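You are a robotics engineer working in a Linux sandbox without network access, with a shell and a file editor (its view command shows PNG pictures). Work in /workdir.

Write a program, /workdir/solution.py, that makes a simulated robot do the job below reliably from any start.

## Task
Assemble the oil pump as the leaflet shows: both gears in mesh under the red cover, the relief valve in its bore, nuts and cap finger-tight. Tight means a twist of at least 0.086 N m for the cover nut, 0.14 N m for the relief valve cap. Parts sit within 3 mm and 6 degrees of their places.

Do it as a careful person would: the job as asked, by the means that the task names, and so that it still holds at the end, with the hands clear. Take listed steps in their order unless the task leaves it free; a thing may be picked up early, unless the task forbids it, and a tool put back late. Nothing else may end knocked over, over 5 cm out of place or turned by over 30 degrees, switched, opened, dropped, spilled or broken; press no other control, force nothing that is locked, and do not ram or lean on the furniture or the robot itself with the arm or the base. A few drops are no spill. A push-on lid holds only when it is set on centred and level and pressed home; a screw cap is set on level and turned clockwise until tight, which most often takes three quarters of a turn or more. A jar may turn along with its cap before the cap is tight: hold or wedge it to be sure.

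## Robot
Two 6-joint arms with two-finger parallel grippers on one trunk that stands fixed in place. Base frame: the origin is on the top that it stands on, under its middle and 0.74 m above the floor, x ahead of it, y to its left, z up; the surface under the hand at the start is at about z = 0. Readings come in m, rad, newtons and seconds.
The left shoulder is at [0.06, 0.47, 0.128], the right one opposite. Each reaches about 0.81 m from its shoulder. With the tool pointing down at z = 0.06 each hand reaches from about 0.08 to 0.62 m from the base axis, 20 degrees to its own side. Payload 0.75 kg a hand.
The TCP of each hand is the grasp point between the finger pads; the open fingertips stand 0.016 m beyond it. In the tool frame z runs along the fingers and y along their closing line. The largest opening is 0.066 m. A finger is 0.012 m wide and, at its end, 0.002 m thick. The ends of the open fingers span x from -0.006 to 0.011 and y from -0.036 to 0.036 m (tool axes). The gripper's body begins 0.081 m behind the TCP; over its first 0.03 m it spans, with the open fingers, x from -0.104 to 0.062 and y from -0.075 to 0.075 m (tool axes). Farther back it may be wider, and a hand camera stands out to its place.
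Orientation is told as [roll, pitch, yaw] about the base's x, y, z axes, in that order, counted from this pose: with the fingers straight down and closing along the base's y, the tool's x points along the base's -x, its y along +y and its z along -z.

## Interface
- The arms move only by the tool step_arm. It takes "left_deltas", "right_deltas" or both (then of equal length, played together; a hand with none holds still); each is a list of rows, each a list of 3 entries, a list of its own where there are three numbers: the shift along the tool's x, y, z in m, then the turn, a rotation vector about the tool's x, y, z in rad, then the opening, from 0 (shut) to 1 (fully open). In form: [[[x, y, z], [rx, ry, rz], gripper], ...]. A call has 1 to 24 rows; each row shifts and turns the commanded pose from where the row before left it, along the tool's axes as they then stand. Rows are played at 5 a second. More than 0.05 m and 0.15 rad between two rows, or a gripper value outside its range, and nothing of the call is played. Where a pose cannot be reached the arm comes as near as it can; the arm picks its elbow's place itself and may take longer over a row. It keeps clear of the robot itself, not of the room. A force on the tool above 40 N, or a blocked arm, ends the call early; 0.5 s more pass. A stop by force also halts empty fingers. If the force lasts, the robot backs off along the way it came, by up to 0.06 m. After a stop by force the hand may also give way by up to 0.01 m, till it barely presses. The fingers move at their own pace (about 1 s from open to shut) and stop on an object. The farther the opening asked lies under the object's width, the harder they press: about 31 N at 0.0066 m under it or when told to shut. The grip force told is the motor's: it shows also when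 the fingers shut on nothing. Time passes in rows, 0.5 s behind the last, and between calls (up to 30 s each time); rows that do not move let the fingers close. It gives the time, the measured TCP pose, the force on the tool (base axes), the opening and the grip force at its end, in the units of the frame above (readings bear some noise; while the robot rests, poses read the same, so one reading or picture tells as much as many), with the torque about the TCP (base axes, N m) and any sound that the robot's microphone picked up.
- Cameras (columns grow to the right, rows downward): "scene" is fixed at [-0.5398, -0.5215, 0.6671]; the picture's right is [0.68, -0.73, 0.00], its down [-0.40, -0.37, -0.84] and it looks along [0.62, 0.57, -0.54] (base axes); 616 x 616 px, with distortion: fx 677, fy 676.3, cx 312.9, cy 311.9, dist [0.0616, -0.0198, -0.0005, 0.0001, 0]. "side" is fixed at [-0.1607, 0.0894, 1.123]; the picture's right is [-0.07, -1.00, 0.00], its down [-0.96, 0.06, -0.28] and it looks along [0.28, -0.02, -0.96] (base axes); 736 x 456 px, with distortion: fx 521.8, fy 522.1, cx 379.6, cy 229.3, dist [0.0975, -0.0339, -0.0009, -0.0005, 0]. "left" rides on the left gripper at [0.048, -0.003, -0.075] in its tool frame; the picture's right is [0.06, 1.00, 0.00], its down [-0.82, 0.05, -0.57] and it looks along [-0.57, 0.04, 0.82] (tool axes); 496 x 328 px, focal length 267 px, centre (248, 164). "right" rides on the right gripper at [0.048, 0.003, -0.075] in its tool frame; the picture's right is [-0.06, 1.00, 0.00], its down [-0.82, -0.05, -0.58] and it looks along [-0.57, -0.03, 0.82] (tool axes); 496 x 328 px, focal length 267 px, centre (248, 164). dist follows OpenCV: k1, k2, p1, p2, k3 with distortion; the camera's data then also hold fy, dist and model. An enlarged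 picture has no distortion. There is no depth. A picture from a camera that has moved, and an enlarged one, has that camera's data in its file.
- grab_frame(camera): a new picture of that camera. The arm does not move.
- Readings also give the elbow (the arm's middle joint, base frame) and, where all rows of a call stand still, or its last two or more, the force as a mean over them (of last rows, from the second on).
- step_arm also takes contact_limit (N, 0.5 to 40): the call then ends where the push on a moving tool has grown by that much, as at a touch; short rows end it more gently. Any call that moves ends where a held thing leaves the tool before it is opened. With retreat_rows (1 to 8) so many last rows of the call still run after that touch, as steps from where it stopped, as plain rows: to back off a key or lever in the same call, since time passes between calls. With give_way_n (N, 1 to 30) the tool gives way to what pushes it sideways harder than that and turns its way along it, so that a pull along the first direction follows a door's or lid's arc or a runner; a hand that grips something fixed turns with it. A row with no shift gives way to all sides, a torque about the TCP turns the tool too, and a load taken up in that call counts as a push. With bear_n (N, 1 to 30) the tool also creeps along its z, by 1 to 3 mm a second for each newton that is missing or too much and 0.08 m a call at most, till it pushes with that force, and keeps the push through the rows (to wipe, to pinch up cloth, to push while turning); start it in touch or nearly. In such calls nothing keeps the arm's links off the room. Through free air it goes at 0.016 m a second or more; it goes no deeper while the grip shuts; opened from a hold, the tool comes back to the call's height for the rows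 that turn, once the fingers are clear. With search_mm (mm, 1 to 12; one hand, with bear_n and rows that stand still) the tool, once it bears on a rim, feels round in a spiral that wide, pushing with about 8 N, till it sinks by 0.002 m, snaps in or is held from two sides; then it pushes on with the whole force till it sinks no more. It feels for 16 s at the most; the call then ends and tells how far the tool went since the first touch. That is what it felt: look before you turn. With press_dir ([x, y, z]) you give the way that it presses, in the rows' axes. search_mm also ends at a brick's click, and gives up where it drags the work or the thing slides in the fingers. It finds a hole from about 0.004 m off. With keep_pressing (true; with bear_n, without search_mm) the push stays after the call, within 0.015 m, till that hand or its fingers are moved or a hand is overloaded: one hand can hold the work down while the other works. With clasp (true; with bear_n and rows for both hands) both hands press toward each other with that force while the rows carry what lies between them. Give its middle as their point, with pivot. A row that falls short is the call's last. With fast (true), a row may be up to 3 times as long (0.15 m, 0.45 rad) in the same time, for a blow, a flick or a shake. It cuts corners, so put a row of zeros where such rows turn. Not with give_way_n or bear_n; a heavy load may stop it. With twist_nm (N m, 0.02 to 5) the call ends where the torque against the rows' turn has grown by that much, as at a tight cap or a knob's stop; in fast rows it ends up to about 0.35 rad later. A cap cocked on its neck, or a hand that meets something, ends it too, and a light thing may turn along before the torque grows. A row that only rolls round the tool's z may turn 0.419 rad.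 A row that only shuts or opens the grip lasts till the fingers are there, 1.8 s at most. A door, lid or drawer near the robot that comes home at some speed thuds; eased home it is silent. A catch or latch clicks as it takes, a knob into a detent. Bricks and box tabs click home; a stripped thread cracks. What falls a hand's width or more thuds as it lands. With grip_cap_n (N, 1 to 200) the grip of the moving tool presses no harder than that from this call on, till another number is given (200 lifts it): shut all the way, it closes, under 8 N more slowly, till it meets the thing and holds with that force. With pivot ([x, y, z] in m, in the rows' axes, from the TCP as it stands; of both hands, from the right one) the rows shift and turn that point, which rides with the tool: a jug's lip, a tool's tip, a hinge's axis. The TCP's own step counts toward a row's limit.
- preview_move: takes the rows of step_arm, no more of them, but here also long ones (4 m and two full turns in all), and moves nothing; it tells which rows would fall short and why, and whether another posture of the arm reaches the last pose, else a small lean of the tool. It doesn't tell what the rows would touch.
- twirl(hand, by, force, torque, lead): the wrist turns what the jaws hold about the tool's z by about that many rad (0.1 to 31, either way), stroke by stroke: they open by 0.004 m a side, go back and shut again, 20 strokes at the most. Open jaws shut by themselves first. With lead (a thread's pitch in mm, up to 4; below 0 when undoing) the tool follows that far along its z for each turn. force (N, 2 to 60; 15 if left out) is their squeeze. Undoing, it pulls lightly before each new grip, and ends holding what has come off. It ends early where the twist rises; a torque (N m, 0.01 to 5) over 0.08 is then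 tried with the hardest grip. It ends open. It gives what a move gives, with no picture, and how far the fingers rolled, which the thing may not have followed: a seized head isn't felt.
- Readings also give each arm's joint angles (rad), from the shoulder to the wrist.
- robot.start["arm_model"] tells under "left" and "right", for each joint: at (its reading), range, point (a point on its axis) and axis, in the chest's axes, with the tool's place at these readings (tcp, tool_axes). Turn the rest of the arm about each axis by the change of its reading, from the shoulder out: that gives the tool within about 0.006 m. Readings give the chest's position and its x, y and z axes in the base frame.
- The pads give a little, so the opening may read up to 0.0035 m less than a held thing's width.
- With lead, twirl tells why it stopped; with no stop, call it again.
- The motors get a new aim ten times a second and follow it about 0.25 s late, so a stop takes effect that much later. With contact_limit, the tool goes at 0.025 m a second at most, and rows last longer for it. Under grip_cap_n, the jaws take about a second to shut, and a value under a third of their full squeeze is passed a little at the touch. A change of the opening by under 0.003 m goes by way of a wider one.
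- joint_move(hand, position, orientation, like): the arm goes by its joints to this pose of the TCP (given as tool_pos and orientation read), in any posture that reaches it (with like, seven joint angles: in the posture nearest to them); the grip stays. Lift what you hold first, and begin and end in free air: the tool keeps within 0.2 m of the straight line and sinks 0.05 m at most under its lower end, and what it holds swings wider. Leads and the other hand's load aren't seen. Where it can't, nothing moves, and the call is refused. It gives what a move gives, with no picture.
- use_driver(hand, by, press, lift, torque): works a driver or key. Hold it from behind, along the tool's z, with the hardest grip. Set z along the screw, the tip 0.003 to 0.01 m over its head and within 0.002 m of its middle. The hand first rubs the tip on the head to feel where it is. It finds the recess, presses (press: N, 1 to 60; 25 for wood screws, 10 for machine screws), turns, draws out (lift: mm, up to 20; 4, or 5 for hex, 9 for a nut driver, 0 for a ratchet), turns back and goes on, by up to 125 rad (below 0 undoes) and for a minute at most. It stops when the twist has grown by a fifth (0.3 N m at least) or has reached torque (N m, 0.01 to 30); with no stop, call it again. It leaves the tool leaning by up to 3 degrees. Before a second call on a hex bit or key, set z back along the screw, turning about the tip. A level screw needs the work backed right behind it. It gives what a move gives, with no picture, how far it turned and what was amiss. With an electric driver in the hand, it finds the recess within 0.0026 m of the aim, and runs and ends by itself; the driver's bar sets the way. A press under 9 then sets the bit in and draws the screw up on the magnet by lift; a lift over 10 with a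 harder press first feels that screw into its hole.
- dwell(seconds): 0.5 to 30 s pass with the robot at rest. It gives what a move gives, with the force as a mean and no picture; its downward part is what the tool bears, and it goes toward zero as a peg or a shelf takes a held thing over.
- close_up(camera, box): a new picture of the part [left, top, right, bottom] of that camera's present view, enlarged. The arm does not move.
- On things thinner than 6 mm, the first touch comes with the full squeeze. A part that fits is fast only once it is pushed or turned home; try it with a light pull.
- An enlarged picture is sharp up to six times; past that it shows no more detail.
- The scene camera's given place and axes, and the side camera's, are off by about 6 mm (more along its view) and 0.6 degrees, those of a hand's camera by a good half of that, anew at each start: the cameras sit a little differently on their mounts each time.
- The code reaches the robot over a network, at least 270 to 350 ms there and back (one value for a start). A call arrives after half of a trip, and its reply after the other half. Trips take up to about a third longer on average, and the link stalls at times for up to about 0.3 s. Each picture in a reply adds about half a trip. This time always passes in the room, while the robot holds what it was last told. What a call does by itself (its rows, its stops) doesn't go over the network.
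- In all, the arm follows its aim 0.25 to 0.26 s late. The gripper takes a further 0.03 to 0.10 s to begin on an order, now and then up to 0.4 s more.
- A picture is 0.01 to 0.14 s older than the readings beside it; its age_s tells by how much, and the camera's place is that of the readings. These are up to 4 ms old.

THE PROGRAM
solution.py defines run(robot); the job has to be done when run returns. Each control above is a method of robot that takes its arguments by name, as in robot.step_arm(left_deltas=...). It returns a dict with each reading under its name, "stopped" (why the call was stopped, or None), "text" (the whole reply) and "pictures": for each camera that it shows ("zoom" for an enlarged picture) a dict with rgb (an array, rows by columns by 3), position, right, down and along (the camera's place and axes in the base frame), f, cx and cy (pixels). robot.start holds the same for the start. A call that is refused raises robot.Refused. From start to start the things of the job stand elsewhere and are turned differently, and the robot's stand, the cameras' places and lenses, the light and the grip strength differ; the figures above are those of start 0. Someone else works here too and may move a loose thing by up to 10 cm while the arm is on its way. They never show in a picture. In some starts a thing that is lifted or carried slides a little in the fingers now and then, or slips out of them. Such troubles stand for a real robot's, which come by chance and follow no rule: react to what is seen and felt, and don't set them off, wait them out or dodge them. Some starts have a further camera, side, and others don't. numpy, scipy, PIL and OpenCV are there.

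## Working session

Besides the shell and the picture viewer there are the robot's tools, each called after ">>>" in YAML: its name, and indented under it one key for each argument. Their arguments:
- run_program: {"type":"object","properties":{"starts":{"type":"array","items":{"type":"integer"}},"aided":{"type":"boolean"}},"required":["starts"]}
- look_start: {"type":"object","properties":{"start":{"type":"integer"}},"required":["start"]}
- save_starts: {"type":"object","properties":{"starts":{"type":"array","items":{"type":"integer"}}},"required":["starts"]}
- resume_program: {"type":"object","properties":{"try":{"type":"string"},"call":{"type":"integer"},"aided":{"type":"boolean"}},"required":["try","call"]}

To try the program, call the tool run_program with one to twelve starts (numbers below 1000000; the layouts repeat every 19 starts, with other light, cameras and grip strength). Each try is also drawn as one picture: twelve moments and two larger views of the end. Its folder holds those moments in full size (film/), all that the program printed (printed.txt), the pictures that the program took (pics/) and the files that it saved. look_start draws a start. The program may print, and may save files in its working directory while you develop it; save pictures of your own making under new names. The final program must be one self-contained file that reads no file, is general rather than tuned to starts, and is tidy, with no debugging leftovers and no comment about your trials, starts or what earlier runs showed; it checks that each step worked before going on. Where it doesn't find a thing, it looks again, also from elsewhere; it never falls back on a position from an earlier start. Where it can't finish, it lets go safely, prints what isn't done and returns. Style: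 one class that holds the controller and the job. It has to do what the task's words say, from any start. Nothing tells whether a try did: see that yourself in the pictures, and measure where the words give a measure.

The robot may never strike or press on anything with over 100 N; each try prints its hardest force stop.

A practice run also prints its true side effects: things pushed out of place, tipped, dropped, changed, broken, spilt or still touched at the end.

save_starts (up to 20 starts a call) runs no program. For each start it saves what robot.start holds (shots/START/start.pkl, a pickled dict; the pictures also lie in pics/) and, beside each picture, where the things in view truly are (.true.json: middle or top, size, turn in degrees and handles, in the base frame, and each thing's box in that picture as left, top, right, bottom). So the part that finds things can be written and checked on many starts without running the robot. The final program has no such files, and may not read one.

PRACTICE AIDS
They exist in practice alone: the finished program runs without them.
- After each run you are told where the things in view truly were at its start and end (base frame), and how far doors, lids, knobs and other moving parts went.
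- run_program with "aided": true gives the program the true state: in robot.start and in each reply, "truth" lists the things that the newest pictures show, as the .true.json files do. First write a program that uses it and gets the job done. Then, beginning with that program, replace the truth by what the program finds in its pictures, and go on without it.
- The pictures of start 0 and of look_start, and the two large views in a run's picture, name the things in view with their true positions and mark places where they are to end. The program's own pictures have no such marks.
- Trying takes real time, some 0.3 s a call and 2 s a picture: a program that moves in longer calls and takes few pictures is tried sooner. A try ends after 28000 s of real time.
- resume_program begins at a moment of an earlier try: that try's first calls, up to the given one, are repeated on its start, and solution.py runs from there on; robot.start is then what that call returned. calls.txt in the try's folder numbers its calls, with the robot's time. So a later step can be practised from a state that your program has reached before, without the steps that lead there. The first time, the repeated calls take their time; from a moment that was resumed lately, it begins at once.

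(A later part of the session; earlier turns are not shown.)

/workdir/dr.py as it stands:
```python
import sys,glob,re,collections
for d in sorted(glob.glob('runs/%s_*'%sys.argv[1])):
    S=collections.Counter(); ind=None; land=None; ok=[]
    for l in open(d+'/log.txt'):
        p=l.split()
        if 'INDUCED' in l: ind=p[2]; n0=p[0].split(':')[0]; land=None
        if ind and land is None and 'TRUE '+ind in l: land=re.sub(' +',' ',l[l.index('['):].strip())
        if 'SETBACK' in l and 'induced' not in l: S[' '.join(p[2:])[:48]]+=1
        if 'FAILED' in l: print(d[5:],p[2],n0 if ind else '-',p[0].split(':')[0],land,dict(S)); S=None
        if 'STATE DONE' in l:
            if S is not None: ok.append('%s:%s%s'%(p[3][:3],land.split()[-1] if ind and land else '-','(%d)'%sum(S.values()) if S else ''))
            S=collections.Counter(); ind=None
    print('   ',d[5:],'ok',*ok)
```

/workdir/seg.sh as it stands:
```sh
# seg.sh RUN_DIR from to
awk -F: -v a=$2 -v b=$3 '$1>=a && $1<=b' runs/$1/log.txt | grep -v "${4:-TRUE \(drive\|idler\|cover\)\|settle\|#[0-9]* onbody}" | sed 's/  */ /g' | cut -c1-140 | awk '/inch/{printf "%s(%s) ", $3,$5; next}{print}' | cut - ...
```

>>> run_program:
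  starts: [36,29,19,24,38,39,41,42,44,45,46,47]
  aided: true

```text
start 36: the program ran to its end; ended at 1240 s after 616 calls; force stops 0; side effects: none; picture: runs/028_start36/film.png
truly, at the start (base frame, m): oil pump body middle [0.121, -0.161, 0.039], turned 156.0 degrees; drive gear middle [0.098, 0.16, 0.018], turned -96.0 degrees; idler gear middle [0.157, 0.283, 0.025], turned 51.0 degrees; pump cover middle [0.048, 0.21, 0.013], turned -116.0 degrees; relief plunger middle [0.202, -0.018, 0.018], turned 38.0 degrees; relief spring middle [0.081, 0.051, 0.014], turned -156.0 degrees; cover nut middle [0.234, -0.239, 0.006], turned -1.0 degrees; cover nut middle [0.201, -0.408, 0.006], turned 93.0 degrees; relief valve cap middle [0.213, -0.305, 0.017], turned -87.0 degrees; leaflet middle [0.391, -0.085, 0.133], turned -100.0 degrees; duct tape middle [0.5, -0.45, 0.024], turned -78.0 degrees
truly, at the end (base frame, m): oil pump body middle [0.121, -0.16, 0.039], turned 156.0 degrees; drive gear middle [0.142, -0.157, 0.047], turned 36.0 degrees; idler gear middle [0.11, -0.142, 0.037], turned -30.0 degrees; pump cover middle [0.126, -0.15, 0.061], turned 156.0 degrees; relief plunger middle [0.105, -0.195, 0.052], turned -14.0 degrees; relief spring middle [0.105, -0.195, 0.062], turned -13.0 degrees; cover nut middle [0.081, -0.13, 0.075], turned 171.0 degrees; cover nut middle [0.17, -0.17, 0.075], turned -130.0 degrees; relief valve cap middle [0.112, -0.368, 0.014], turned -45.0 degrees; duct tape middle [0.5, -0.45, 0.024], turned -78.0 degrees; leaflet middle [0.391, -0.085, 0.133], turned -100.0 degrees
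finished

start 29: the program ran to its end; ended at 1516 s after 726 calls; force stops 1, the hardest at 47 N; side effects: none; picture: runs/028_start29/film.png
truly, at the start (base frame, m): oil pump body middle [0.172, 0.052, 0.039], turned -84.0 degrees; drive gear middle [0.111, 0.313, 0.02], turned 88.0 degrees; idler gear middle [0.313, 0.318, 0.025], turned 16.0 degrees; pump cover middle [0.079, 0.215, 0.013], turned 165.0 degrees; relief plunger middle [0.028, -0.277, 0.018], turned -177.0 degrees; relief spring middle [0.207, -0.072, 0.014], turned -75.0 degrees; cover nut middle [0.052, -0.096, 0.006], turned 31.0 degrees; cover nut middle [0.157, -0.234, 0.006], turned -33.0 degrees; relief valve cap middle [0.109, -0.349, 0.017], turned 127.0 degrees; leaflet middle [0.382, -0.086, 0.133], turned -89.0 degrees; duct tape middle [0.5, -0.4, 0.024], turned -78.0 degrees
truly, at the end (base frame, m): oil pump body middle [0.172, 0.053, 0.039], turned -84.0 degrees; drive gear middle [0.159, 0.068, 0.047], turned 99.0 degrees; idler gear middle [0.163, 0.034, 0.037], turned 111.0 degrees; pump cover middle [0.161, 0.051, 0.061], turned -83.0 degrees; relief plunger middle [0.211, 0.057, 0.052], turned 149.0 degrees; cover nut middle [0.156, 0.1, 0.075], turned 51.0 degrees; cover nut middle [0.167, 0.002, 0.075], turned 51.0 degrees; relief valve cap middle [0.211, 0.057, 0.071], turned 82.0 degrees; duct tape middle [0.5, -0.4, 0.024], turned -78.0 degrees; leaflet middle [0.397, -0.086, 0.133], turned -90.0 degrees
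finished

start 19: the program ran to its end; ended at 1083 s after 585 calls; force stops 0; side effects: none; picture: runs/028_start19/film.png
truly, at the start (base frame, m): oil pump body middle [0.149, -0.045, 0.039], turned 102.0 degrees; drive gear middle [0.022, 0.153, 0.035], turned -53.0 degrees; idler gear middle [0.085, 0.231, 0.025], turned 46.0 degrees; pump cover middle [0.136, 0.121, 0.013], turned -46.0 degrees; relief plunger middle [0.048, -0.053, 0.018], turned 72.0 degrees; relief spring middle [0.148, -0.169, 0.014], turned 110.0 degrees; cover nut middle [0.16, -0.221, 0.006], turned 169.0 degrees; cover nut middle [0.317, -0.23, 0.006], turned -13.0 degrees; relief valve cap middle [0.047, -0.245, 0.017], turned 1.0 degrees; duct tape middle [0.5, -0.45, 0.024], turned -78.0 degrees; leaflet middle [0.423, 0.072, 0.133], turned -98.0 degrees
truly, at the end (base frame, m): oil pump body middle [0.149, -0.045, 0.039], turned 102.0 degrees; drive gear middle [0.164, -0.06, 0.047], turned -3.0 degrees; idler gear middle [0.157, -0.025, 0.037], turned 44.0 degrees; pump cover middle [0.16, -0.043, 0.061], turned 102.0 degrees; relief plunger middle [0.111, -0.052, 0.052], turned -125.0 degrees; relief spring middle [0.112, -0.052, 0.062], turned 166.0 degrees; cover nut middle [0.17, -0.09, 0.075], turned 147.0 degrees; cover nut middle [0.15, 0.006, 0.075], turned -63.0 degrees; relief valve cap middle [0.111, -0.053, 0.071], turned -94.0 degrees; duct tape middle [0.5, -0.45, 0.024], turned -78.0 degrees; leaflet middle [0.423, 0.072, 0.133], turned -98.0 degrees
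finished

start 24: the program ran to its end; ended at 942 s after 537 calls; force stops 0; side effects: none; picture: runs/028_start24/film.png
truly, at the start (base frame, m): oil pump body middle [0.181, 0.042, 0.039], turned -132.0 degrees; drive gear middle [0.188, 0.178, 0.035], turned -6.0 degrees; idler gear middle [0.003, 0.226, 0.025], turned 106.0 degrees; pump cover middle [0.101, 0.254, 0.013], turned 74.0 degrees; relief plunger middle [0.118, -0.206, 0.018], turned 131.0 degrees; relief spring middle [0.033, -0.115, 0.014], turned 91.0 degrees; cover nut middle [0.225, -0.075, 0.006], turned 115.0 degrees; cover nut middle [0.068, -0.33, 0.006], turned 70.0 degrees; relief valve cap middle [0.126, -0.101, 0.017], turned 77.0 degrees; leaflet middle [0.436, 0.095, 0.133], turned -89.0 degrees; duct tape middle [0.5, -0.35, 0.024], turned -78.0 degrees
truly, at the end (base frame, m): oil pump body middle [0.181, 0.042, 0.039], turned -132.0 degrees; drive gear middle [0.184, 0.063, 0.047], turned 48.0 degrees; idler gear middle [0.161, 0.037, 0.037], turned -42.0 degrees; pump cover middle [0.173, 0.05, 0.061], turned -133.0 degrees; relief plunger middle [0.21, 0.016, 0.052], turned -156.0 degrees; relief spring middle [0.21, 0.016, 0.062], turned -56.0 degrees; cover nut middle [0.206, 0.086, 0.075], turned 123.0 degrees; cover nut middle [0.14, 0.013, 0.075], turned -12.0 degrees; relief valve cap middle [0.21, 0.016, 0.071], turned 123.0 degrees; duct tape middle [0.5, -0.35, 0.024], turned -78.0 degrees; leaflet middle [0.436, 0.095, 0.133], turned -89.0 degrees
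finished

start 38: the program ran to its end; ended at 1493 s after 644 calls; force stops 0; side effects: none; picture: runs/028_start38/film.png
truly, at the start (base frame, m): oil pump body middle [0.149, -0.045, 0.039], turned 102.0 degrees; drive gear middle [0.022, 0.153, 0.035], turned -53.0 degrees; idler gear middle [0.085, 0.231, 0.025], turned 46.0 degrees; pump cover middle [0.136, 0.121, 0.013], turned -46.0 degrees; relief plunger middle [0.048, -0.053, 0.018], turned 72.0 degrees; relief spring middle [0.148, -0.169, 0.014], turned 110.0 degrees; cover nut middle [0.16, -0.221, 0.006], turned 169.0 degrees; cover nut middle [0.317, -0.23, 0.006], turned -13.0 degrees; relief valve cap middle [0.047, -0.245, 0.017], turned 1.0 degrees; duct tape middle [0.5, -0.45, 0.024], turned -78.0 degrees; leaflet middle [0.423, 0.072, 0.133], turned -98.0 degrees
truly, at the end (base frame, m): oil pump body middle [0.149, -0.048, 0.039], turned 102.0 degrees; drive gear middle [0.164, -0.062, 0.047], turned 106.0 degrees; idler gear middle [0.156, -0.028, 0.037], turned 153.0 degrees; pump cover middle [0.16, -0.046, 0.061], turned 102.0 degrees; relief plunger middle [0.112, -0.056, 0.052], turned 138.0 degrees; relief spring middle [0.242, -0.132, 0.014], turned 31.0 degrees; cover nut middle [0.15, 0.003, 0.075], turned 118.0 degrees; cover nut middle [0.171, -0.093, 0.075], turned 87.0 degrees; relief valve cap middle [0.112, -0.056, 0.071], turned -93.0 degrees; duct tape middle [0.5, -0.45, 0.024], turned -78.0 degrees; leaflet middle [0.423, 0.072, 0.133], turned -98.0 degrees
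finished

start 39: the program ran to its end; ended at 1245 s after 666 calls; force stops 0; side effects: none; picture: runs/028_start39/film.png
truly, at the start (base frame, m): oil pump body middle [0.045, -0.3, 0.039], turned -169.0 degrees; drive gear middle [0.123, 0.179, 0.035], turned 133.0 degrees; idler gear middle [0.328, 0.267, 0.025], turned 109.0 degrees; pump cover middle [0.147, 0.014, 0.013], turned -90.0 degrees; relief plunger middle [0.233, -0.04, 0.018], turned 51.0 degrees; relief spring middle [0.171, -0.253, 0.014], turned 118.0 degrees; cover nut middle [0.231, -0.192, 0.006], turned 90.0 degrees; cover nut middle [0.27, -0.044, 0.006], turned -165.0 degrees; relief valve cap middle [0.111, -0.117, 0.017], turned -32.0 degrees; duct tape middle [0.5, -0.35, 0.024], turned -78.0 degrees
truly, at the end (base frame, m): oil pump body middle [0.044, -0.261, 0.039], turned -170.0 degrees; drive gear middle [0.059, -0.246, 0.047], turned -95.0 degrees; idler gear middle [0.025, -0.253, 0.037], turned -119.0 degrees; pump cover middle [0.041, -0.249, 0.061], turned -170.0 degrees; relief plunger middle [0.05, -0.299, 0.052], turned 87.0 degrees; relief spring middle [0.141, -0.026, 0.006], turned -25.0 degrees; cover nut middle [-0.006, -0.258, 0.075], turned -155.0 degrees; cover nut middle [0.09, -0.241, 0.075], turned -126.0 degrees; relief valve cap middle [0.05, -0.299, 0.071], turned -35.0 degrees; duct tape middle [0.5, -0.35, 0.024], turned -78.0 degrees
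finished

start 41: the program ran to its end; ended at 1081 s after 571 calls; force stops 0; side effects: none; picture: runs/028_start41/film.png
truly, at the start (base frame, m): oil pump body middle [0.094, -0.198, 0.039], turned 147.0 degrees; drive gear middle [0.085, -0.016, 0.035], turned 67.0 degrees; idler gear middle [0.236, 0.399, 0.025], turned 71.0 degrees; pump cover middle [0.129, 0.204, 0.013], turned 170.0 degrees; relief plunger middle [0.272, -0.032, 0.018], turned 49.0 degrees; relief spring middle [0.143, -0.085, 0.014], turned -3.0 degrees; cover nut middle [0.119, -0.362, 0.006], turned 52.0 degrees; cover nut middle [0.39, -0.204, 0.006], turned 2.0 degrees; relief valve cap middle [0.235, 0.025, 0.017], turned -41.0 degrees; leaflet middle [0.447, 0.059, 0.133], turned -80.0 degrees; duct tape middle [0.5, -0.35, 0.024], turned -78.0 degrees
truly, at the end (base frame, m): oil pump body middle [0.095, -0.198, 0.039], turned 147.0 degrees; drive gear middle [0.116, -0.197, 0.047], turned 161.0 degrees; idler gear middle [0.087, -0.178, 0.037], turned 5.0 degrees; pump cover middle [0.101, -0.187, 0.061], turned 146.0 degrees; relief plunger middle [0.073, -0.23, 0.052], turned -118.0 degrees; relief spring middle [0.073, -0.23, 0.062], turned 173.0 degrees; cover nut middle [0.06, -0.161, 0.075], turned -4.0 degrees; cover nut middle [0.142, -0.215, 0.075], turned 131.0 degrees; relief valve cap middle [0.073, -0.23, 0.071], turned -49.0 degrees; duct tape middle [0.5, -0.35, 0.024], turned -78.0 degrees; leaflet middle [0.447, 0.059, 0.133], turned -80.0 degrees
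finished

start 42: the program ran to its end; ended at 1089 s after 597 calls; force stops 0; side effects: none; picture: runs/028_start42/film.png
truly, at the start (base frame, m): oil pump body middle [0.152, -0.289, 0.039], turned -172.0 degrees; drive gear middle [0.159, 0.113, 0.035], turned 33.0 degrees; idler gear middle [0.297, 0.398, 0.025], turned -116.0 degrees; pump cover middle [0.053, 0.256, 0.013], turned 173.0 degrees; relief plunger middle [0.112, 0.061, 0.018], turned -175.0 degrees; relief spring middle [0.302, -0.248, 0.014], turned -60.0 degrees; cover nut middle [0.006, -0.136, 0.006], turned 123.0 degrees; cover nut middle [0.214, -0.011, 0.006], turned 26.0 degrees; relief valve cap middle [0.13, -0.073, 0.017], turned 128.0 degrees; leaflet middle [0.435, 0.082, 0.133], turned -108.0 degrees; duct tape middle [0.5, -0.35, 0.024], turned -78.0 degrees
truly, at the end (base frame, m): oil pump body middle [0.152, -0.289, 0.039], turned -172.0 degrees; drive gear middle [0.168, -0.275, 0.047], turned 9.0 degrees; idler gear middle [0.133, -0.28, 0.037], turned 27.0 degrees; pump cover middle [0.151, -0.278, 0.061], turned -171.0 degrees; relief plunger middle [0.157, -0.327, 0.052], turned 153.0 degrees; relief spring middle [0.158, -0.327, 0.062], turned 100.0 degrees; cover nut middle [0.199, -0.27, 0.075], turned -128.0 degrees; cover nut middle [0.102, -0.285, 0.075], turned -37.0 degrees; relief valve cap middle [0.158, -0.327, 0.071], turned 173.0 degrees; duct tape middle [0.5, -0.35, 0.024], turned -78.0 degrees; leaflet middle [0.435, 0.082, 0.133], turned -108.0 degrees
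finished

start 44: the program ran to its end; ended at 1131 s after 587 calls; force stops 1, the hardest at 49 N; side effects: none; picture: runs/028_start44/film.png
truly, at the start (base frame, m): oil pump body middle [0.133, -0.113, 0.039], turned 90.0 degrees; drive gear middle [0.087, 0.053, 0.035], turned -175.0 degrees; idler gear middle [0.218, 0.064, 0.025], turned -129.0 degrees; pump cover middle [0.096, 0.268, 0.013], turned -115.0 degrees; relief plunger middle [0.212, -0.437, 0.018], turned 139.0 degrees; relief spring middle [0.105, -0.251, 0.014], turned 21.0 degrees; cover nut middle [0.021, -0.313, 0.006], turned 177.0 degrees; cover nut middle [0.109, -0.21, 0.006], turned 121.0 degrees; relief valve cap middle [0.231, -0.026, 0.017], turned -76.0 degrees; duct tape middle [0.5, -0.45, 0.024], turned -78.0 degrees; leaflet middle [0.441, 0.008, 0.133], turned -83.0 degrees
truly, at the end (base frame, m): oil pump body middle [0.134, -0.103, 0.039], turned 92.0 degrees; drive gear middle [0.146, -0.12, 0.047], turned -13.0 degrees; idler gear middle [0.145, -0.085, 0.037], turned 106.0 degrees; pump cover middle [0.145, -0.103, 0.061], turned 92.0 degrees; relief plunger middle [0.095, -0.104, 0.052], turned 126.0 degrees; relief spring middle [0.096, -0.103, 0.062], turned -179.0 degrees; cover nut middle [0.144, -0.053, 0.075], turned 122.0 degrees; cover nut middle [0.147, -0.151, 0.075], turned -43.0 degrees; relief valve cap middle [0.095, -0.104, 0.071], turned -104.0 degrees; duct tape middle [0.5, -0.45, 0.024], turned -78.0 degrees
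finished

start 45: the program ran to its end; ended at 762 s after 427 calls; force stops 0; side effects: none; picture: runs/028_start45/film.png
truly, at the start (base frame, m): oil pump body middle [0.124, 0.108, 0.039], turned -84.0 degrees; drive gear middle [0.103, -0.03, 0.035], turned -17.0 degrees; idler gear middle [0.249, 0.239, 0.025], turned 165.0 degrees; pump cover middle [0.046, 0.316, 0.013], turned -1.0 degrees; relief plunger middle [0.32, -0.282, 0.018], turned -134.0 degrees; relief spring middle [0.297, 0.083, 0.014], turned 173.0 degrees; cover nut middle [0.142, -0.159, 0.006], turned -72.0 degrees; cover nut middle [0.183, -0.017, 0.006], turned 153.0 degrees; relief valve cap middle [0.233, -0.088, 0.017], turned -20.0 degrees; leaflet middle [0.432, 0.009, 0.133], turned -93.0 degrees; duct tape middle [0.5, -0.35, 0.024], turned -78.0 degrees
truly, at the end (base frame, m): oil pump body middle [0.125, 0.111, 0.039], turned -84.0 degrees; drive gear middle [0.112, 0.126, 0.047], turned 95.0 degrees; idler gear middle [0.115, 0.091, 0.037], turned -101.0 degrees; pump cover middle [0.113, 0.108, 0.061], turned -85.0 degrees; relief plunger middle [0.163, 0.114, 0.052], turned 171.0 degrees; relief spring middle [0.163, 0.113, 0.062], turned -168.0 degrees; cover nut middle [0.109, 0.158, 0.075], turned -83.0 degrees; cover nut middle [0.118, 0.06, 0.075], turned -58.0 degrees; relief valve cap middle [0.163, 0.114, 0.071], turned 22.0 degrees; duct tape middle [0.5, -0.35, 0.024], turned -78.0 degrees
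finished

start 46: the program ran to its end; ended at 2155 s after 1331 calls; force stops 0; side effects: none; picture: runs/028_start46/film.png
truly, at the start (base frame, m): oil pump body middle [0.133, -0.013, 0.039], turned -176.0 degrees; drive gear middle [0.031, -0.327, 0.028], turned -179.0 degrees; idler gear middle [0.161, -0.123, 0.025], turned -94.0 degrees; pump cover middle [0.203, -0.274, 0.013], turned 35.0 degrees; relief plunger middle [0.025, -0.104, 0.018], turned -116.0 degrees; relief spring middle [0.104, 0.257, 0.014], turned 96.0 degrees; cover nut middle [0.247, 0.09, 0.006], turned -126.0 degrees; cover nut middle [0.198, 0.348, 0.006], turned 70.0 degrees; relief valve cap middle [0.114, 0.121, 0.017], turned -137.0 degrees
truly, at the end (base frame, m): oil pump body middle [0.133, -0.01, 0.039], turned -176.0 degrees; drive gear middle [0.115, 0.0, 0.046], turned 165.0 degrees; idler gear middle [0.15, 0.002, 0.037], turned -68.0 degrees; pump cover middle [0.203, -0.218, 0.013], turned 60.0 degrees; relief plunger middle [0.135, -0.049, 0.052], turned 18.0 degrees; relief spring middle [0.135, -0.049, 0.062], turned -108.0 degrees; cover nut middle [0.181, 0.004, 0.075], turned 139.0 degrees; cover nut middle [0.118, -0.138, 0.006], turned -150.0 degrees; relief valve cap middle [0.135, -0.049, 0.071], turned 124.0 degrees
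finished

start 47: the program ran to its end; ended at 1003 s after 544 calls; force stops 1, the hardest at 55 N; side effects: none; picture: runs/028_start47/film.png
truly, at the start (base frame, m): oil pump body middle [0.052, -0.165, 0.039], turned 16.0 degrees; drive gear middle [0.25, 0.159, 0.035], turned -86.0 degrees; idler gear middle [0.14, 0.105, 0.025], turned -156.0 degrees; pump cover middle [0.139, 0.334, 0.013], turned 96.0 degrees; relief plunger middle [0.163, -0.27, 0.018], turned -125.0 degrees; relief spring middle [0.026, -0.307, 0.014], turned -66.0 degrees; cover nut middle [0.217, -0.024, 0.006], turned 146.0 degrees; cover nut middle [0.228, -0.092, 0.006], turned -35.0 degrees; relief valve cap middle [0.158, -0.051, 0.017], turned -8.0 degrees; duct tape middle [0.5, -0.35, 0.024], turned -78.0 degrees; leaflet middle [0.438, -0.025, 0.133], turned -95.0 degrees
truly, at the end (base frame, m): oil pump body middle [0.053, -0.163, 0.039], turned 16.0 degrees; drive gear middle [0.04, -0.179, 0.047], turned -73.0 degrees; idler gear middle [0.073, -0.169, 0.037], turned 125.0 degrees; pump cover middle [0.056, -0.174, 0.061], turned 17.0 degrees; relief plunger middle [0.042, -0.126, 0.052], turned 128.0 degrees; relief spring middle [0.042, -0.126, 0.062], turned -174.0 degrees; cover nut middle [0.103, -0.16, 0.075], turned -59.0 degrees; cover nut middle [0.009, -0.188, 0.075], turned 161.0 degrees; relief valve cap middle [0.042, -0.126, 0.071], turned -163.0 degrees; duct tape middle [0.5, -0.35, 0.024], turned -78.0 degrees
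finished
```

```bash
cd /workdir && python3 dr.py 028 | cut -c1-400
```

```text
    028_start19 ok dri:90(1) idl:0 cov:0 nut:- nut:0 plu:90(1) spr:90(1) cap:0
    028_start24 ok dri:90(1) idl:46(1) cov:0(1) nut:0 nut:- plu:0 spr:0 cap:-
    028_start29 ok dri:90(2) idl:0(3) cov:0 nut:0 nut:0 plu:90(2) spr:90(4) cap:90
028_start36 cap 599 613 [ 112. -368. -7.] -45.0 90 {'no hand can take the cap': 13}
    028_start36 ok dri:90 idl:45 cov:- nut:0 nut:0 plu:90 spr:90(2)
028_start38 spring 551 578 [ 154. -128. 0.] 111.0 90 {'no hand can take the spring': 12}
    028_start38 ok dri:90(3) idl:0 cov:0 nut:0 nut:- plu:90 cap:0
028_start39 spring 520 629 [ 173. -267. -2.] -172.0 90 {'the fingers did not close well on the spring': 1, 'there is no room for the fingers round the sprin': 2, 'the spring was not where it had been': 1, 'a pose is out of the reach of the right arm': 2, 'there is no room to set the spring down': 6}
    028_start39 ok dri:- idl:135(4) cov:0 nut:95 nut:106 plu:0 cap:-
    028_start41 ok dri:90 idl:134 cov:0 nut:0 nut:0 plu:90 spr:90 cap:0
    028_start42 ok dri:111 idl:90 cov:0 nut:0 nut:0 plu:90 spr:90 cap:0
    028_start44 ok dri:90 idl:- cov:0 nut:95 nut:47(5) plu:0 spr:90 cap:-
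    028_start45 ok dri:45 idl:- cov:0 nut:0 nut:0 plu:- spr:- cap:-
028_start46 idler 180 581 [150. 0. 12.] -67.0 0 {'the idler was not where it had been': 1, 'there is no room for the fingers round the idler': 1, 'the idler did not go in': 10, 'the right arm was stopped: stopped in row 11 (ri': 1}
028_start46 cover - 869 [150. 0. 12.] -67.0 0 {}
028_start46 nut 882 1156 [204. 344. 0.] 74.0 0 {'the fingers did not close well on the nut': 1}
    028_start46 ok dri:90 nut:- plu:- spr:0 cap:-
    028_start47 ok dri:90 idl:134(1) cov:0(2) nut:0 nut:0 plu:- spr:90 cap:0
```

```bash
cd /workdir && grep -n "TRUE other\|stopped\|LEAFLET" runs/028_start29/log.txt | cut -c1-220 | head -20; grep -n "stopped" runs/028_start4[467]/log.txt | cut -c1-260 | head
```

```text
10:1:0/1     TRUE other leaflet (0.382, -0.086, 0.133) -89.0 0
11:1:0/1     TRUE other duct tape (0.5, -0.4, 0.024) -78.0 0
12:1:0/1 LEAFLET side 0.157 [203.09  47.75   1.09] 118.965
13:2:0/3 LEAFLET scene 0.743 [379.13 -88.76   7.82] -89.199
60:42:106/209 LEAFLET side 1.0 [401.02 -85.33   0.7 ] -89.201
85:70:206/482 SETBACK the left arm was stopped: stopped in row 15 (left hand): the force on the tool passed its limit at 47 N (the readings are from after the stop); the commanded pose is now the measured one
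100:85:253/583 SETBACK the left arm was stopped: stopped in row 20 (left hand): the held thing left the tool; the commanded pose is now the measured one
641:585:1248/1631     TRUE other leaflet (0.387, -0.086, 0.133) -89.0 0
648:596:1264/1640     TRUE other leaflet (0.396, -0.086, 0.133) -90.0 0
652:598:1268/1645     TRUE other leaflet (0.397, -0.086, 0.133) -90.0 0
runs/028_start44/log.txt:400:369:753/1061 SETBACK the right arm was stopped: stopped in row 13 (right hand): the force on the tool passed its limit at 49 N (the readings are from after the stop); the commanded pose is now the measured one
runs/028_start46/log.txt:601:581:1034/1726 SETBACK the right arm was stopped: stopped in row 11 (right hand): the held thing left the tool; the commanded pose is now the measured one
runs/028_start46/log.txt:602:581:1034/1726 FAILED idler the right arm was stopped: stopped in row 11 (right hand): the held thing left the tool; the commanded pose is now the measured one
runs/028_start47/log.txt:285:243:508/816 SETBACK the left arm was stopped: stopped in row 4 (left hand): the force on the tool passed its limit at 55 N (the readings are from after the stop); the commanded pose is now the measured one
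```

```bash
cd /workdir && cat src/d_arm.py
```

```text
# ------------------------------------------------------- models of the robot

FULL_GAP, TIP_Z = 66.0, 15.4
DOWN = np.diag([-1.0, 1.0, -1.0])
FINGER = [Solid(corners_of(((-2.2, 9.2), (-0.2, 2.2), (16,)), ((-16.5, 18), (3, 17), (-24,)),
                           ((-35, 26), (7, 36), (-81,)))),
          Solid(corners_of(((0, 29.5), (7, 42), (-81, -51))))]
PALM = [Solid(corners_of(box)) for box in (
    ((-35, 38), (-75, 75), (-135, -81)), ((-104, -30), (-26, 26), (-150, -81)),
    ((35, 62), (-22, 22), (-115, -68)), ((-40, 40), (-40, 40), (-230, -135)))]

# The hand as balls (x, y, z, radius), as the robot sees it when it keeps clear of itself.
HAND_BALLS = np.array([(x, side * y, z, radius) for side in (1, -1) for x, y, z, radius in (
    (2, 33.5, 0, 8), (1, 40, -42, 21), (0, 48, -86, 26), (-93, 7, -123, 17), (60, 6, -100, 1))])


def finger_poses(gap):
    return [pose(EY * side * gap / 2, np.diag([1, side, 1])) for side in (1, -1)]


def fingers_shape(gap):
    """The edges of both fingers that the hand's camera sees, in the tool's frame."""
    s = Shape('grey', 1, 2 * np.pi, 0.6)
    for T in finger_poses(gap):
        for edge in (((8.6, 0, TIP_Z), (-1.44, 0, TIP_Z)), ((-1.44, 0, TIP_Z), (-15.3, 3.6, -24)),
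                     ((8.6, 1.2, TIP_Z), (17.3, 16, -24)), ((1.7, 2.0, -1.6), (10.3, 5.8, -43.9))):
            s.line(*apply(T, edge))
    return s


def turn_between(axis, a, b):
    """The angle about an axis that takes direction a nearest to direction b."""
    return np.arctan2(np.linalg.det([axis, a, b]), a @ b - (a @ axis) * (b @ axis))


class Camera:
    """A fixed camera; errors is the estimated step from its given pose to its true one."""

    def __init__(self, name, start):
        self.name = name
        self.picture = start['pictures'][name]
        self.mount = camera_pose(self.picture)
        self.doubt = np.array([7, 7, 7, 0.01, 0.01, 0.01])
        self.errors = np.zeros(6)
        self.q = None

    def eye(self, q):
        return nudged(self.mount, self.errors)

    def slopes(self, q, point):
        """The step of a pose seen at this point per unit of each error."""
        lever = np.cross(np.eye(3), point - self.eye(q)[:3, 3]).T
        return np.block([[np.eye(3), lever], [np.zeros((3, 3)), np.eye(3)]])


class Arm(Camera):
    """An arm with its camera: errors of the mount, of the joints' zeros, and their sag."""
    JOINTS = [0, 1, 3, 4, 5, 6]
    # A joint rests off its command by its droop and friction, which grow with its torque.
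    DROOP = np.array([0, 3.6, 1.0, 0, 0, 0]) * 1e-3
    FRICTION = np.array([2.4, 5.5, 0, 1.2, 4.0, 3]) * 1e-3
    LOAD_FRICTION = np.array([0, 1.8, 1.7, 0, 0, 0]) * 1e-3
    GIVE = np.array([0, 1, 1, 0, 0, 0]) / 80
    LEAST_STEP = np.array([0.35, 1.4, 0.5, 0.7, 0.7, 2.0]) * 1e-3

    def __init__(self, name, start):
        super().__init__(name, start)
        model, chest = start['arm_model'][name], np.array(start['chest position']) * 1000
        self.zero, self.limits, points, axes = (np.array(model[key], float)[self.JOINTS]
                                                for key in ('at', 'range', 'point', 'axis'))
        self.points, self.axes = points * 1000 + chest.round(), unit(axes)
        self.base = self.points[1] * (1, 1, 0)
        self.outward = EY * np.sign(self.base[1])
        self.home = pose(np.array(model['tcp']) * 1000 + chest.round(),
                         rot(rotvec(np.array(model['tool_axes']).T)))
        self.doubt = np.r_[[3] * 3, [0.007] * 3, 0.015, 0.02, 0.02, 0.05, 0.04, 0.04,
                           1e-6, 0.002, 0.003, 0.012, 0.008, 1e-6]
        self.errors = np.zeros(18)
        self.read(start)
        self.mount = inv(self.chain(self.q)[0]) @ self.mount
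        self.command = self.q.copy()
        self.opening = FULL_GAP
        self.way = np.ones(6)                  # the way that each joint last moved
        self.trim = {1: np.zeros(6), -1: np.zeros(6)}  # learnt part of the lead, for each way
        self.held = None
        self.hold = None                       # pose of the held part in the tool's frame
        self.width = 0.0                       # width of the held part between the pads
        self.hold_share = 1.0                  # how well that pose matched the last picture
        self.adrift = True                     # whether the command is not known exactly
        self.walled = True                     # whether a wall may stand right beside its foot
        self.parked = False

    def read(self, reply):
        """Take in a reply; its joint angles and tool pose together give finer angles."""
        q = np.array(reply[self.name + '_joint angles'])[self.JOINTS]
        turned = Rotation.from_euler('xyz', reply[self.name + '_orientation']).as_matrix()
        told = pose(np.array(reply[self.name + '_tool_pos']) * 1000, turned @ DOWN)
        T, points, axes = self.chain(q)
        weights = 1 / np.array([0.12] * 3 + [7e-4] * 3)
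        slopes = np.c_[np.cross(axes, T[:3, 3] - points), axes] * weights
        self.q = q + np.linalg.solve(slopes @ slopes.T + np.eye(6) / 6e-4 ** 2,
                                     slopes @ (between(T, told) * weights))
        self.gap = reply[self.name + '_finger_gap'] * 1000
        self.torque = np.array(reply[self.name + '_torque'])

    def chain(self, q):
        """The tool's pose and the joints' points and axes for these angles."""
        R, shift = np.eye(3), np.zeros(3)
        points, axes = np.empty((2, 6, 3))
        for j, angle in enumerate(q - self.zero):
            points[j], axes[j] = R @ self.points[j] + shift, R @ self.axes[j]
            R = R @ rot(self.axes[j] * angle)
            shift = points[j] - R @ self.points[j]
        return pose(shift, R) @ self.home, points, axes

    def gravity(self, q):
        """The torque of the links' weight on each joint, in N m."""
        T, p, axes = self.chain(q)
        moments = np.array([0 * p[0], 0.2 * p[1] + 0.6 * p[2], 0.4 * p[3], 0.3 * p[4],
                            0.47 * p[5] + 0.23 * T[:3, 3], 0 * p[5]])
        carried = np.array([2.2, 2.2, 1.4, 1.0, 0.7, 0])
        levers = np.cumsum(moments[::-1], 0)[::-1] - carried[:, None] * p
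        return 9.81e-3 * (levers[:, 0] * axes[:, 1] - levers[:, 1] * axes[:, 0])

    def slant(self, q):
        """How far the true joint angles lie from the read ones."""
        return self.errors[6:12] + self.errors[12:] * self.gravity(q)

    def tool(self, q=None):
        q = self.q if q is None else q
        return self.chain(q + self.slant(q))[0]

    def lens(self):
        return nudged(self.mount, self.errors[:6])

    def eye(self, q):
        return self.tool(q) @ self.lens()

    def slopes(self, q, point):
        T, points, axes = self.chain(q + self.slant(q))
        R = T[:3, :3]
        lever = np.cross(R.T, point - apply(T, self.lens()[:3, 3])).T
        joints = np.c_[np.cross(axes, point - points), axes].T
        return np.c_[np.block([[R, lever], [0 * R, R]]), joints, joints * self.gravity(q)]

    def solve(self, T):
        """The joint readings at which the tool truly stands at T, or None."""
        p, a, turns = self.points, self.axes, np.zeros(6)
        wrist = apply(T @ inv(self.home), p[4]) - p[1]
        upper, fore = p[2] - p[1], p[4] - p[2]
        bend = (wrist @ wrist - upper @ upper - fore @ fore) / 2 / np.sqrt((upper @ upper) * (fore @ fore))
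        if abs(bend) > 0.96:
            return None
        turns[0] = turn_between(a[0], p[4] - p[1], wrist)
        turns[2] = np.arccos(bend) - turn_between(a[2], upper, fore)
        R = rot(a[0] * turns[0])
        turns[1] = turn_between(a[1], upper + rot(a[2] * turns[2]) @ fore, R.T @ wrist)
        R = R @ rot(a[1] * turns[1]) @ rot(a[2] * turns[2])
        rest = R.T @ T[:3, :3] @ self.home[:3, :3].T
        turns[3] = turn_between(a[3], a[5], rest @ a[5])
        rest = rot(-a[3] * turns[3]) @ rest
        turns[4] = turn_between(a[4], a[5], rest @ a[5])
        turns[5] = turn_between(a[5], a[4], rot(-a[4] * turns[4]) @ rest @ a[4])
        q = self.zero + turns
        reached, points, axes = self.chain(q)
        slopes = np.c_[np.cross(axes, reached[:3, 3] - points), axes].T
        q += np.linalg.lstsq(slopes, between(reached, T), rcond=None)[0]
        q = wrap(q - self.slant(q - self.errors[6:12]))
        inside = (q > self.limits[:, 0] + 0.04) & (q < self.limits[:, 1] - 0.04)
        return q if inside.all() and q[4] > 0.25 and abs(q[3]) < 1.7 else None

    def leeway(self, q):
        """How far the arm is from the wall, and from being stopped short of its foot or the trunk."""
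        T, points, axes = self.chain(q)
        balls = apply(T, HAND_BALLS[:, :3])
        rooms = [np.linalg.norm(np.cross(balls - (21, 0, 60), (-0.373, 0, 0.928)), axis=1) - 25]
        for middle, radius, top, rim in ((self.base, 95, 75, 24), (0 * EZ, 30, 42, 28)):
            beyond = np.c_[np.linalg.norm((balls - middle)[:, :2], axis=1) - radius, balls[:, 2] - top]
            rooms.append(np.linalg.norm(np.maximum(beyond, 0), axis=1) - rim)
        if not self.walled:
            return np.min(rooms - HAND_BALLS[:, 3])
        rooms.append(95 - (balls - self.base) @ self.outward)
        elbow = points[2] + self.errors[6:8] @ np.cross(axes[:2], points[2] - points[:2])
        return min(np.min(rooms - HAND_BALLS[:, 3]), 50 - (elbow - self.base) @ self.outward)

    def lead(self, q):
        """How far the command has to lie beyond q for the joints to come to rest there."""
        torque = self.gravity(q)
        return (self.way * (self.FRICTION + self.LOAD_FRICTION * np.abs(torque)) - self.DROOP * torque
                + np.where(self.way > 0, self.trim[1], self.trim[-1]))

    def balance(self, q):
        """The command that urges no joint away from q."""
        return q - self.DROOP * self.gravity(q) + (self.trim[1] + self.trim[-1]) / 2

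    def press(self, force):
        """The command that makes the tool bear down with this force, beyond the joints' friction."""
        T, points, axes = self.chain(self.q)
        urge = -force * np.cross(axes, T[:3, 3] - points)[:, 2] / 1000 * self.GIVE
        self.way = np.where(urge, np.sign(urge), self.way)
        return np.where(urge, self.q + self.lead(self.q) + urge, self.command)

    def solids(self, T, gap):
        """The gripper at tool pose T, as solids with their poses."""
        fingers = [(solid, T @ side) for solid in FINGER for side in finger_poses(gap)]
        return fingers + [(solid, T) for solid in PALM]


class Calibration:
    """Estimates the errors of all arms and cameras from what they have seen.

    A landmark is a part that stands upright on the table, at an unknown x, y and yaw.
    """

    def __init__(self, cameras):
        self.cameras = cameras
        self.landmarks = []
        self.sightings = []
        self.finger_sightings = []
        ends = np.cumsum([len(camera.errors) for camera in cameras])
        self.columns = {c: np.arange(end - len(c.errors), end) for c, end in zip(cameras, ends)}
        self.doubt = np.concatenate([camera.doubt for camera in cameras])
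        self.spread = np.diag(self.doubt ** 2)

    def add_landmark(self, T):
        self.landmarks.append(np.r_[T[:2, 3], yaw_of(T)])
        return len(self.landmarks) - 1

    def landmark(self, index):
        x, y, yaw = self.landmarks[index]
        return upright(x, y, 0, yaw)

    @staticmethod
    def weights(match, eye, size):
        """Whitening matrix for a match, allowing for flaws of the model and of the arm."""
        ray = np.r_[match.T[:3, 3] - eye[:3, 3], 0, 0, 0] * 0.12 / size
        spread = np.linalg.inv(match.information + np.diag([1e-4] * 3 + [0.1] * 3))
        spread = 2 * spread + np.outer(ray, ray) + np.diag([0.3 ** 2] * 3 + [(0.002 + 0.08 / size) ** 2] * 3)
        return np.linalg.inv(np.linalg.cholesky(spread))

    def add(self, camera, eye, match, size, index):
        """Take in a match; it opens a new landmark unless it agrees with that of this index."""
        weights = self.weights(match, eye, size)
        if index is not None:
            misfit = between(match.T, self.landmark(index))
            spread = self.expected(camera, index) + np.linalg.inv(weights.T @ weights)
            if misfit @ np.linalg.solve(spread, misfit) > 40:
                index = None
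        if index is None:
            index = self.add_landmark(match.T)
        self.sightings.append((camera, camera.q, inv(eye) @ match.T, weights, index))
        self.solve()
        return index

    def add_fingers(self, arm, match):
        self.finger_sightings.append((arm, inv(arm.lens()) @ match.T, self.weights(match, arm.lens(), 40)))
        self.solve()

    def slopes(self, camera, q, point, index):
        which = np.r_[self.columns[camera], len(self.doubt) + 3 * index + np.arange(3)]
        return which, np.c_[camera.slopes(q, point), -np.eye(6)[:, [0, 1, 5]]]

    def expected(self, camera, index):
        """The covariance of a landmark's pose as this camera would see it now."""
        which, slopes = self.slopes(camera, camera.q, self.landmark(index)[:3, 3], index)
        return slopes @ self.spread[np.ix_(which, which)] @ slopes.T

    def solve(self, rounds=2):
        loose = np.zeros(3 * len(self.landmarks))
        prior = np.r_[self.doubt ** -2, loose + 1e-4]
        for _ in range(rounds):
            terms = []
            for arm, seen, weights in self.finger_sightings:
                slopes = np.eye(6)
                slopes[:3, 3:] = np.cross(np.eye(3), -arm.lens()[:3, 3]).T
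                terms.append((self.columns[arm][:6], slopes, between(arm.lens() @ seen, np.eye(4)), weights))
            for camera, q, seen, weights, index in self.sightings:
                T = camera.eye(q) @ seen
                terms.append((*self.slopes(camera, q, T[:3, 3], index), between(T, self.landmark(index)), weights))
            normal = np.diag(prior)
            pull = -prior * np.concatenate([camera.errors for camera in self.cameras] + [loose])
            for which, slopes, misfit, weights in terms:
                slopes, misfit = weights @ slopes, weights @ misfit
                trust = 1 / np.sqrt(1 + misfit @ misfit / 12)
                normal[np.ix_(which, which)] += trust * slopes.T @ slopes
                pull[which] += trust * slopes.T @ misfit
            self.spread = np.linalg.inv(normal)
            step = self.spread @ pull
            for camera in self.cameras:
                camera.errors += step[self.columns[camera]]
            for landmark, change in zip(self.landmarks, step[len(self.doubt):].reshape(-1, 3)):
                landmark += change
```

```bash
cd /workdir && sh seg.sh 028_start29 44 100 'settle' 70
```

```text
44:116/222 travel left 4 [ 65.1 275.4 78.92] [ 0.23 3.28 -0.24 0.25 -0.39 -0.03]
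45:116/227 #22 look_drive share 0.63 681 T [152.61 310.99 20.41] yaw -89.1 tilt 90.9 lm None
47:120/235 #23 look_drive share 0.672 710 T [152.45 312.08 20.19] yaw -89.6 tilt 90.6 lm None
50:127/239 gap 12.2 force 33.0
51:127/243 TRUE drive [112. 312. -8.] 91.0 90
51:127/264 hold change [ 0.95 -0.33 -0.21 0.22 -1.16 -1.88] gap 12.2
51:127/264 #24 held_drive share 0.571 634 T [153.16 311.95 20.92] yaw -87.5 tilt 90.7 lm None
53:138/272 TRUE drive [103. 306. 10.] 91.0 90
53:138/294 hold change [ 0.33 0.05 -0.14 0.04 0.82 0.04] gap 12.2
53:138/294 #25 held_drive share 0.59 627 T [145.07 305.91 39.45] yaw -86.1 tilt 91.3 lm None
53:138/295 PUT DOWN drive 0 [ 80. 120. 0.]
55:152/303 INDUCED drive 46.97 [ 97.35 293. 78.17] 0.0
55:152/303 SETBACK induced drop
58:157/306 SEARCH drive
59:157/306 TRUE drive [ 83. 333. -6.] -93.0 90
63:157/380 #26 look_idler share 0.75 576 T [320.04 317.36 0. ] yaw 16.1 tilt 0.0 lm 7
66:157/443 #27 found_drive share 0.677 724 T [124.25 331.34 19.65] yaw -93.1 tilt 90.3 lm None
66:157/443 found by side [0.23 0.68 0.89 2.04]
66:157/466 PLAN drive left 166.0 lean 108.0 direct False
68:201/475 travel left 4 [131.18 291.65 81.76] [-0.03 -0.38 -0.08 0.12 0.17 -0.05]
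69:201/480 #28 look_drive share 0.742 689 T [124.33 331.29 19.47] yaw -93.8 tilt 89.3 lm None
70:206/482 SETBACK the left arm was stopped: stopped in row 15 (left hand): the force on the tool passed its limit at 47 N (the readings are
73:212/507 PLAN drive left 166.0 lean 108.0 direct False
75:221/511 travel left 4 [130.79 292.28 81.89] [-1.22 -0.4 0.31 -0.47 -0.12 0. ]
76:221/513 #29 look_drive share 0.754 688 T [124.79 330.89 19.43] yaw -93.9 tilt 89.2 lm None
78:223/515 #30 look_drive share 0.771 506 T [124.11 331.27 19.51] yaw -94.5 tilt 89.6 lm None
80:228/517 gap 12.2 force 33.3
81:228/518 TRUE drive [ 81. 338. -6.] -101.0 91
81:228/541 hold change [-1.91 -0.25 -0.94 -2.37 5.72 2.02] gap 12.2
81:228/541 #31 held_drive share 0.45 278 T [124.11 331.27 19.51] yaw -94.5 tilt 89.6 lm None
83:235/546 TRUE drive [ 85. 332. 5.] -79.0 99
83:235/567 hold change [-2.1 -0.47 -0.99 -1.26 13.11 1.96] gap 12.2
83:235/567 #32 held_drive share 0.62 276 T [126.1 323.1 41.48] yaw -110.6 tilt 99.3 lm None
83:235/571 PUT DOWN drive 90 [ 49.47 137.62 19.77]
85:253/583 SETBACK the left arm was stopped: stopped in row 20 (left hand): the held thing left the tool; the commanded pose is now the meas
88:259/585 SEARCH drive
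89:259/586 TRUE drive [ 47. 132. 0.] 81.0 90
94:259/717 #33 found_drive share 0.656 721 T [ 86.52 126.68 18.25] yaw -84.8 tilt 85.9 lm None
94:259/717 found by side [0.28 0.66 0.88 2.09]
94:259/724 PLAN drive left 38.0 lean 36.0 direct False
96:296/732 travel left 4 [-11.11 140.3 82.15] [-1.06 -2.8 3.76 -0.71 0.01 -0.03]
97:296/737 #34 look_drive share 0.633 730 T [ 88.66 126.86 19.27] yaw -97.5 tilt 89.3 lm None
```

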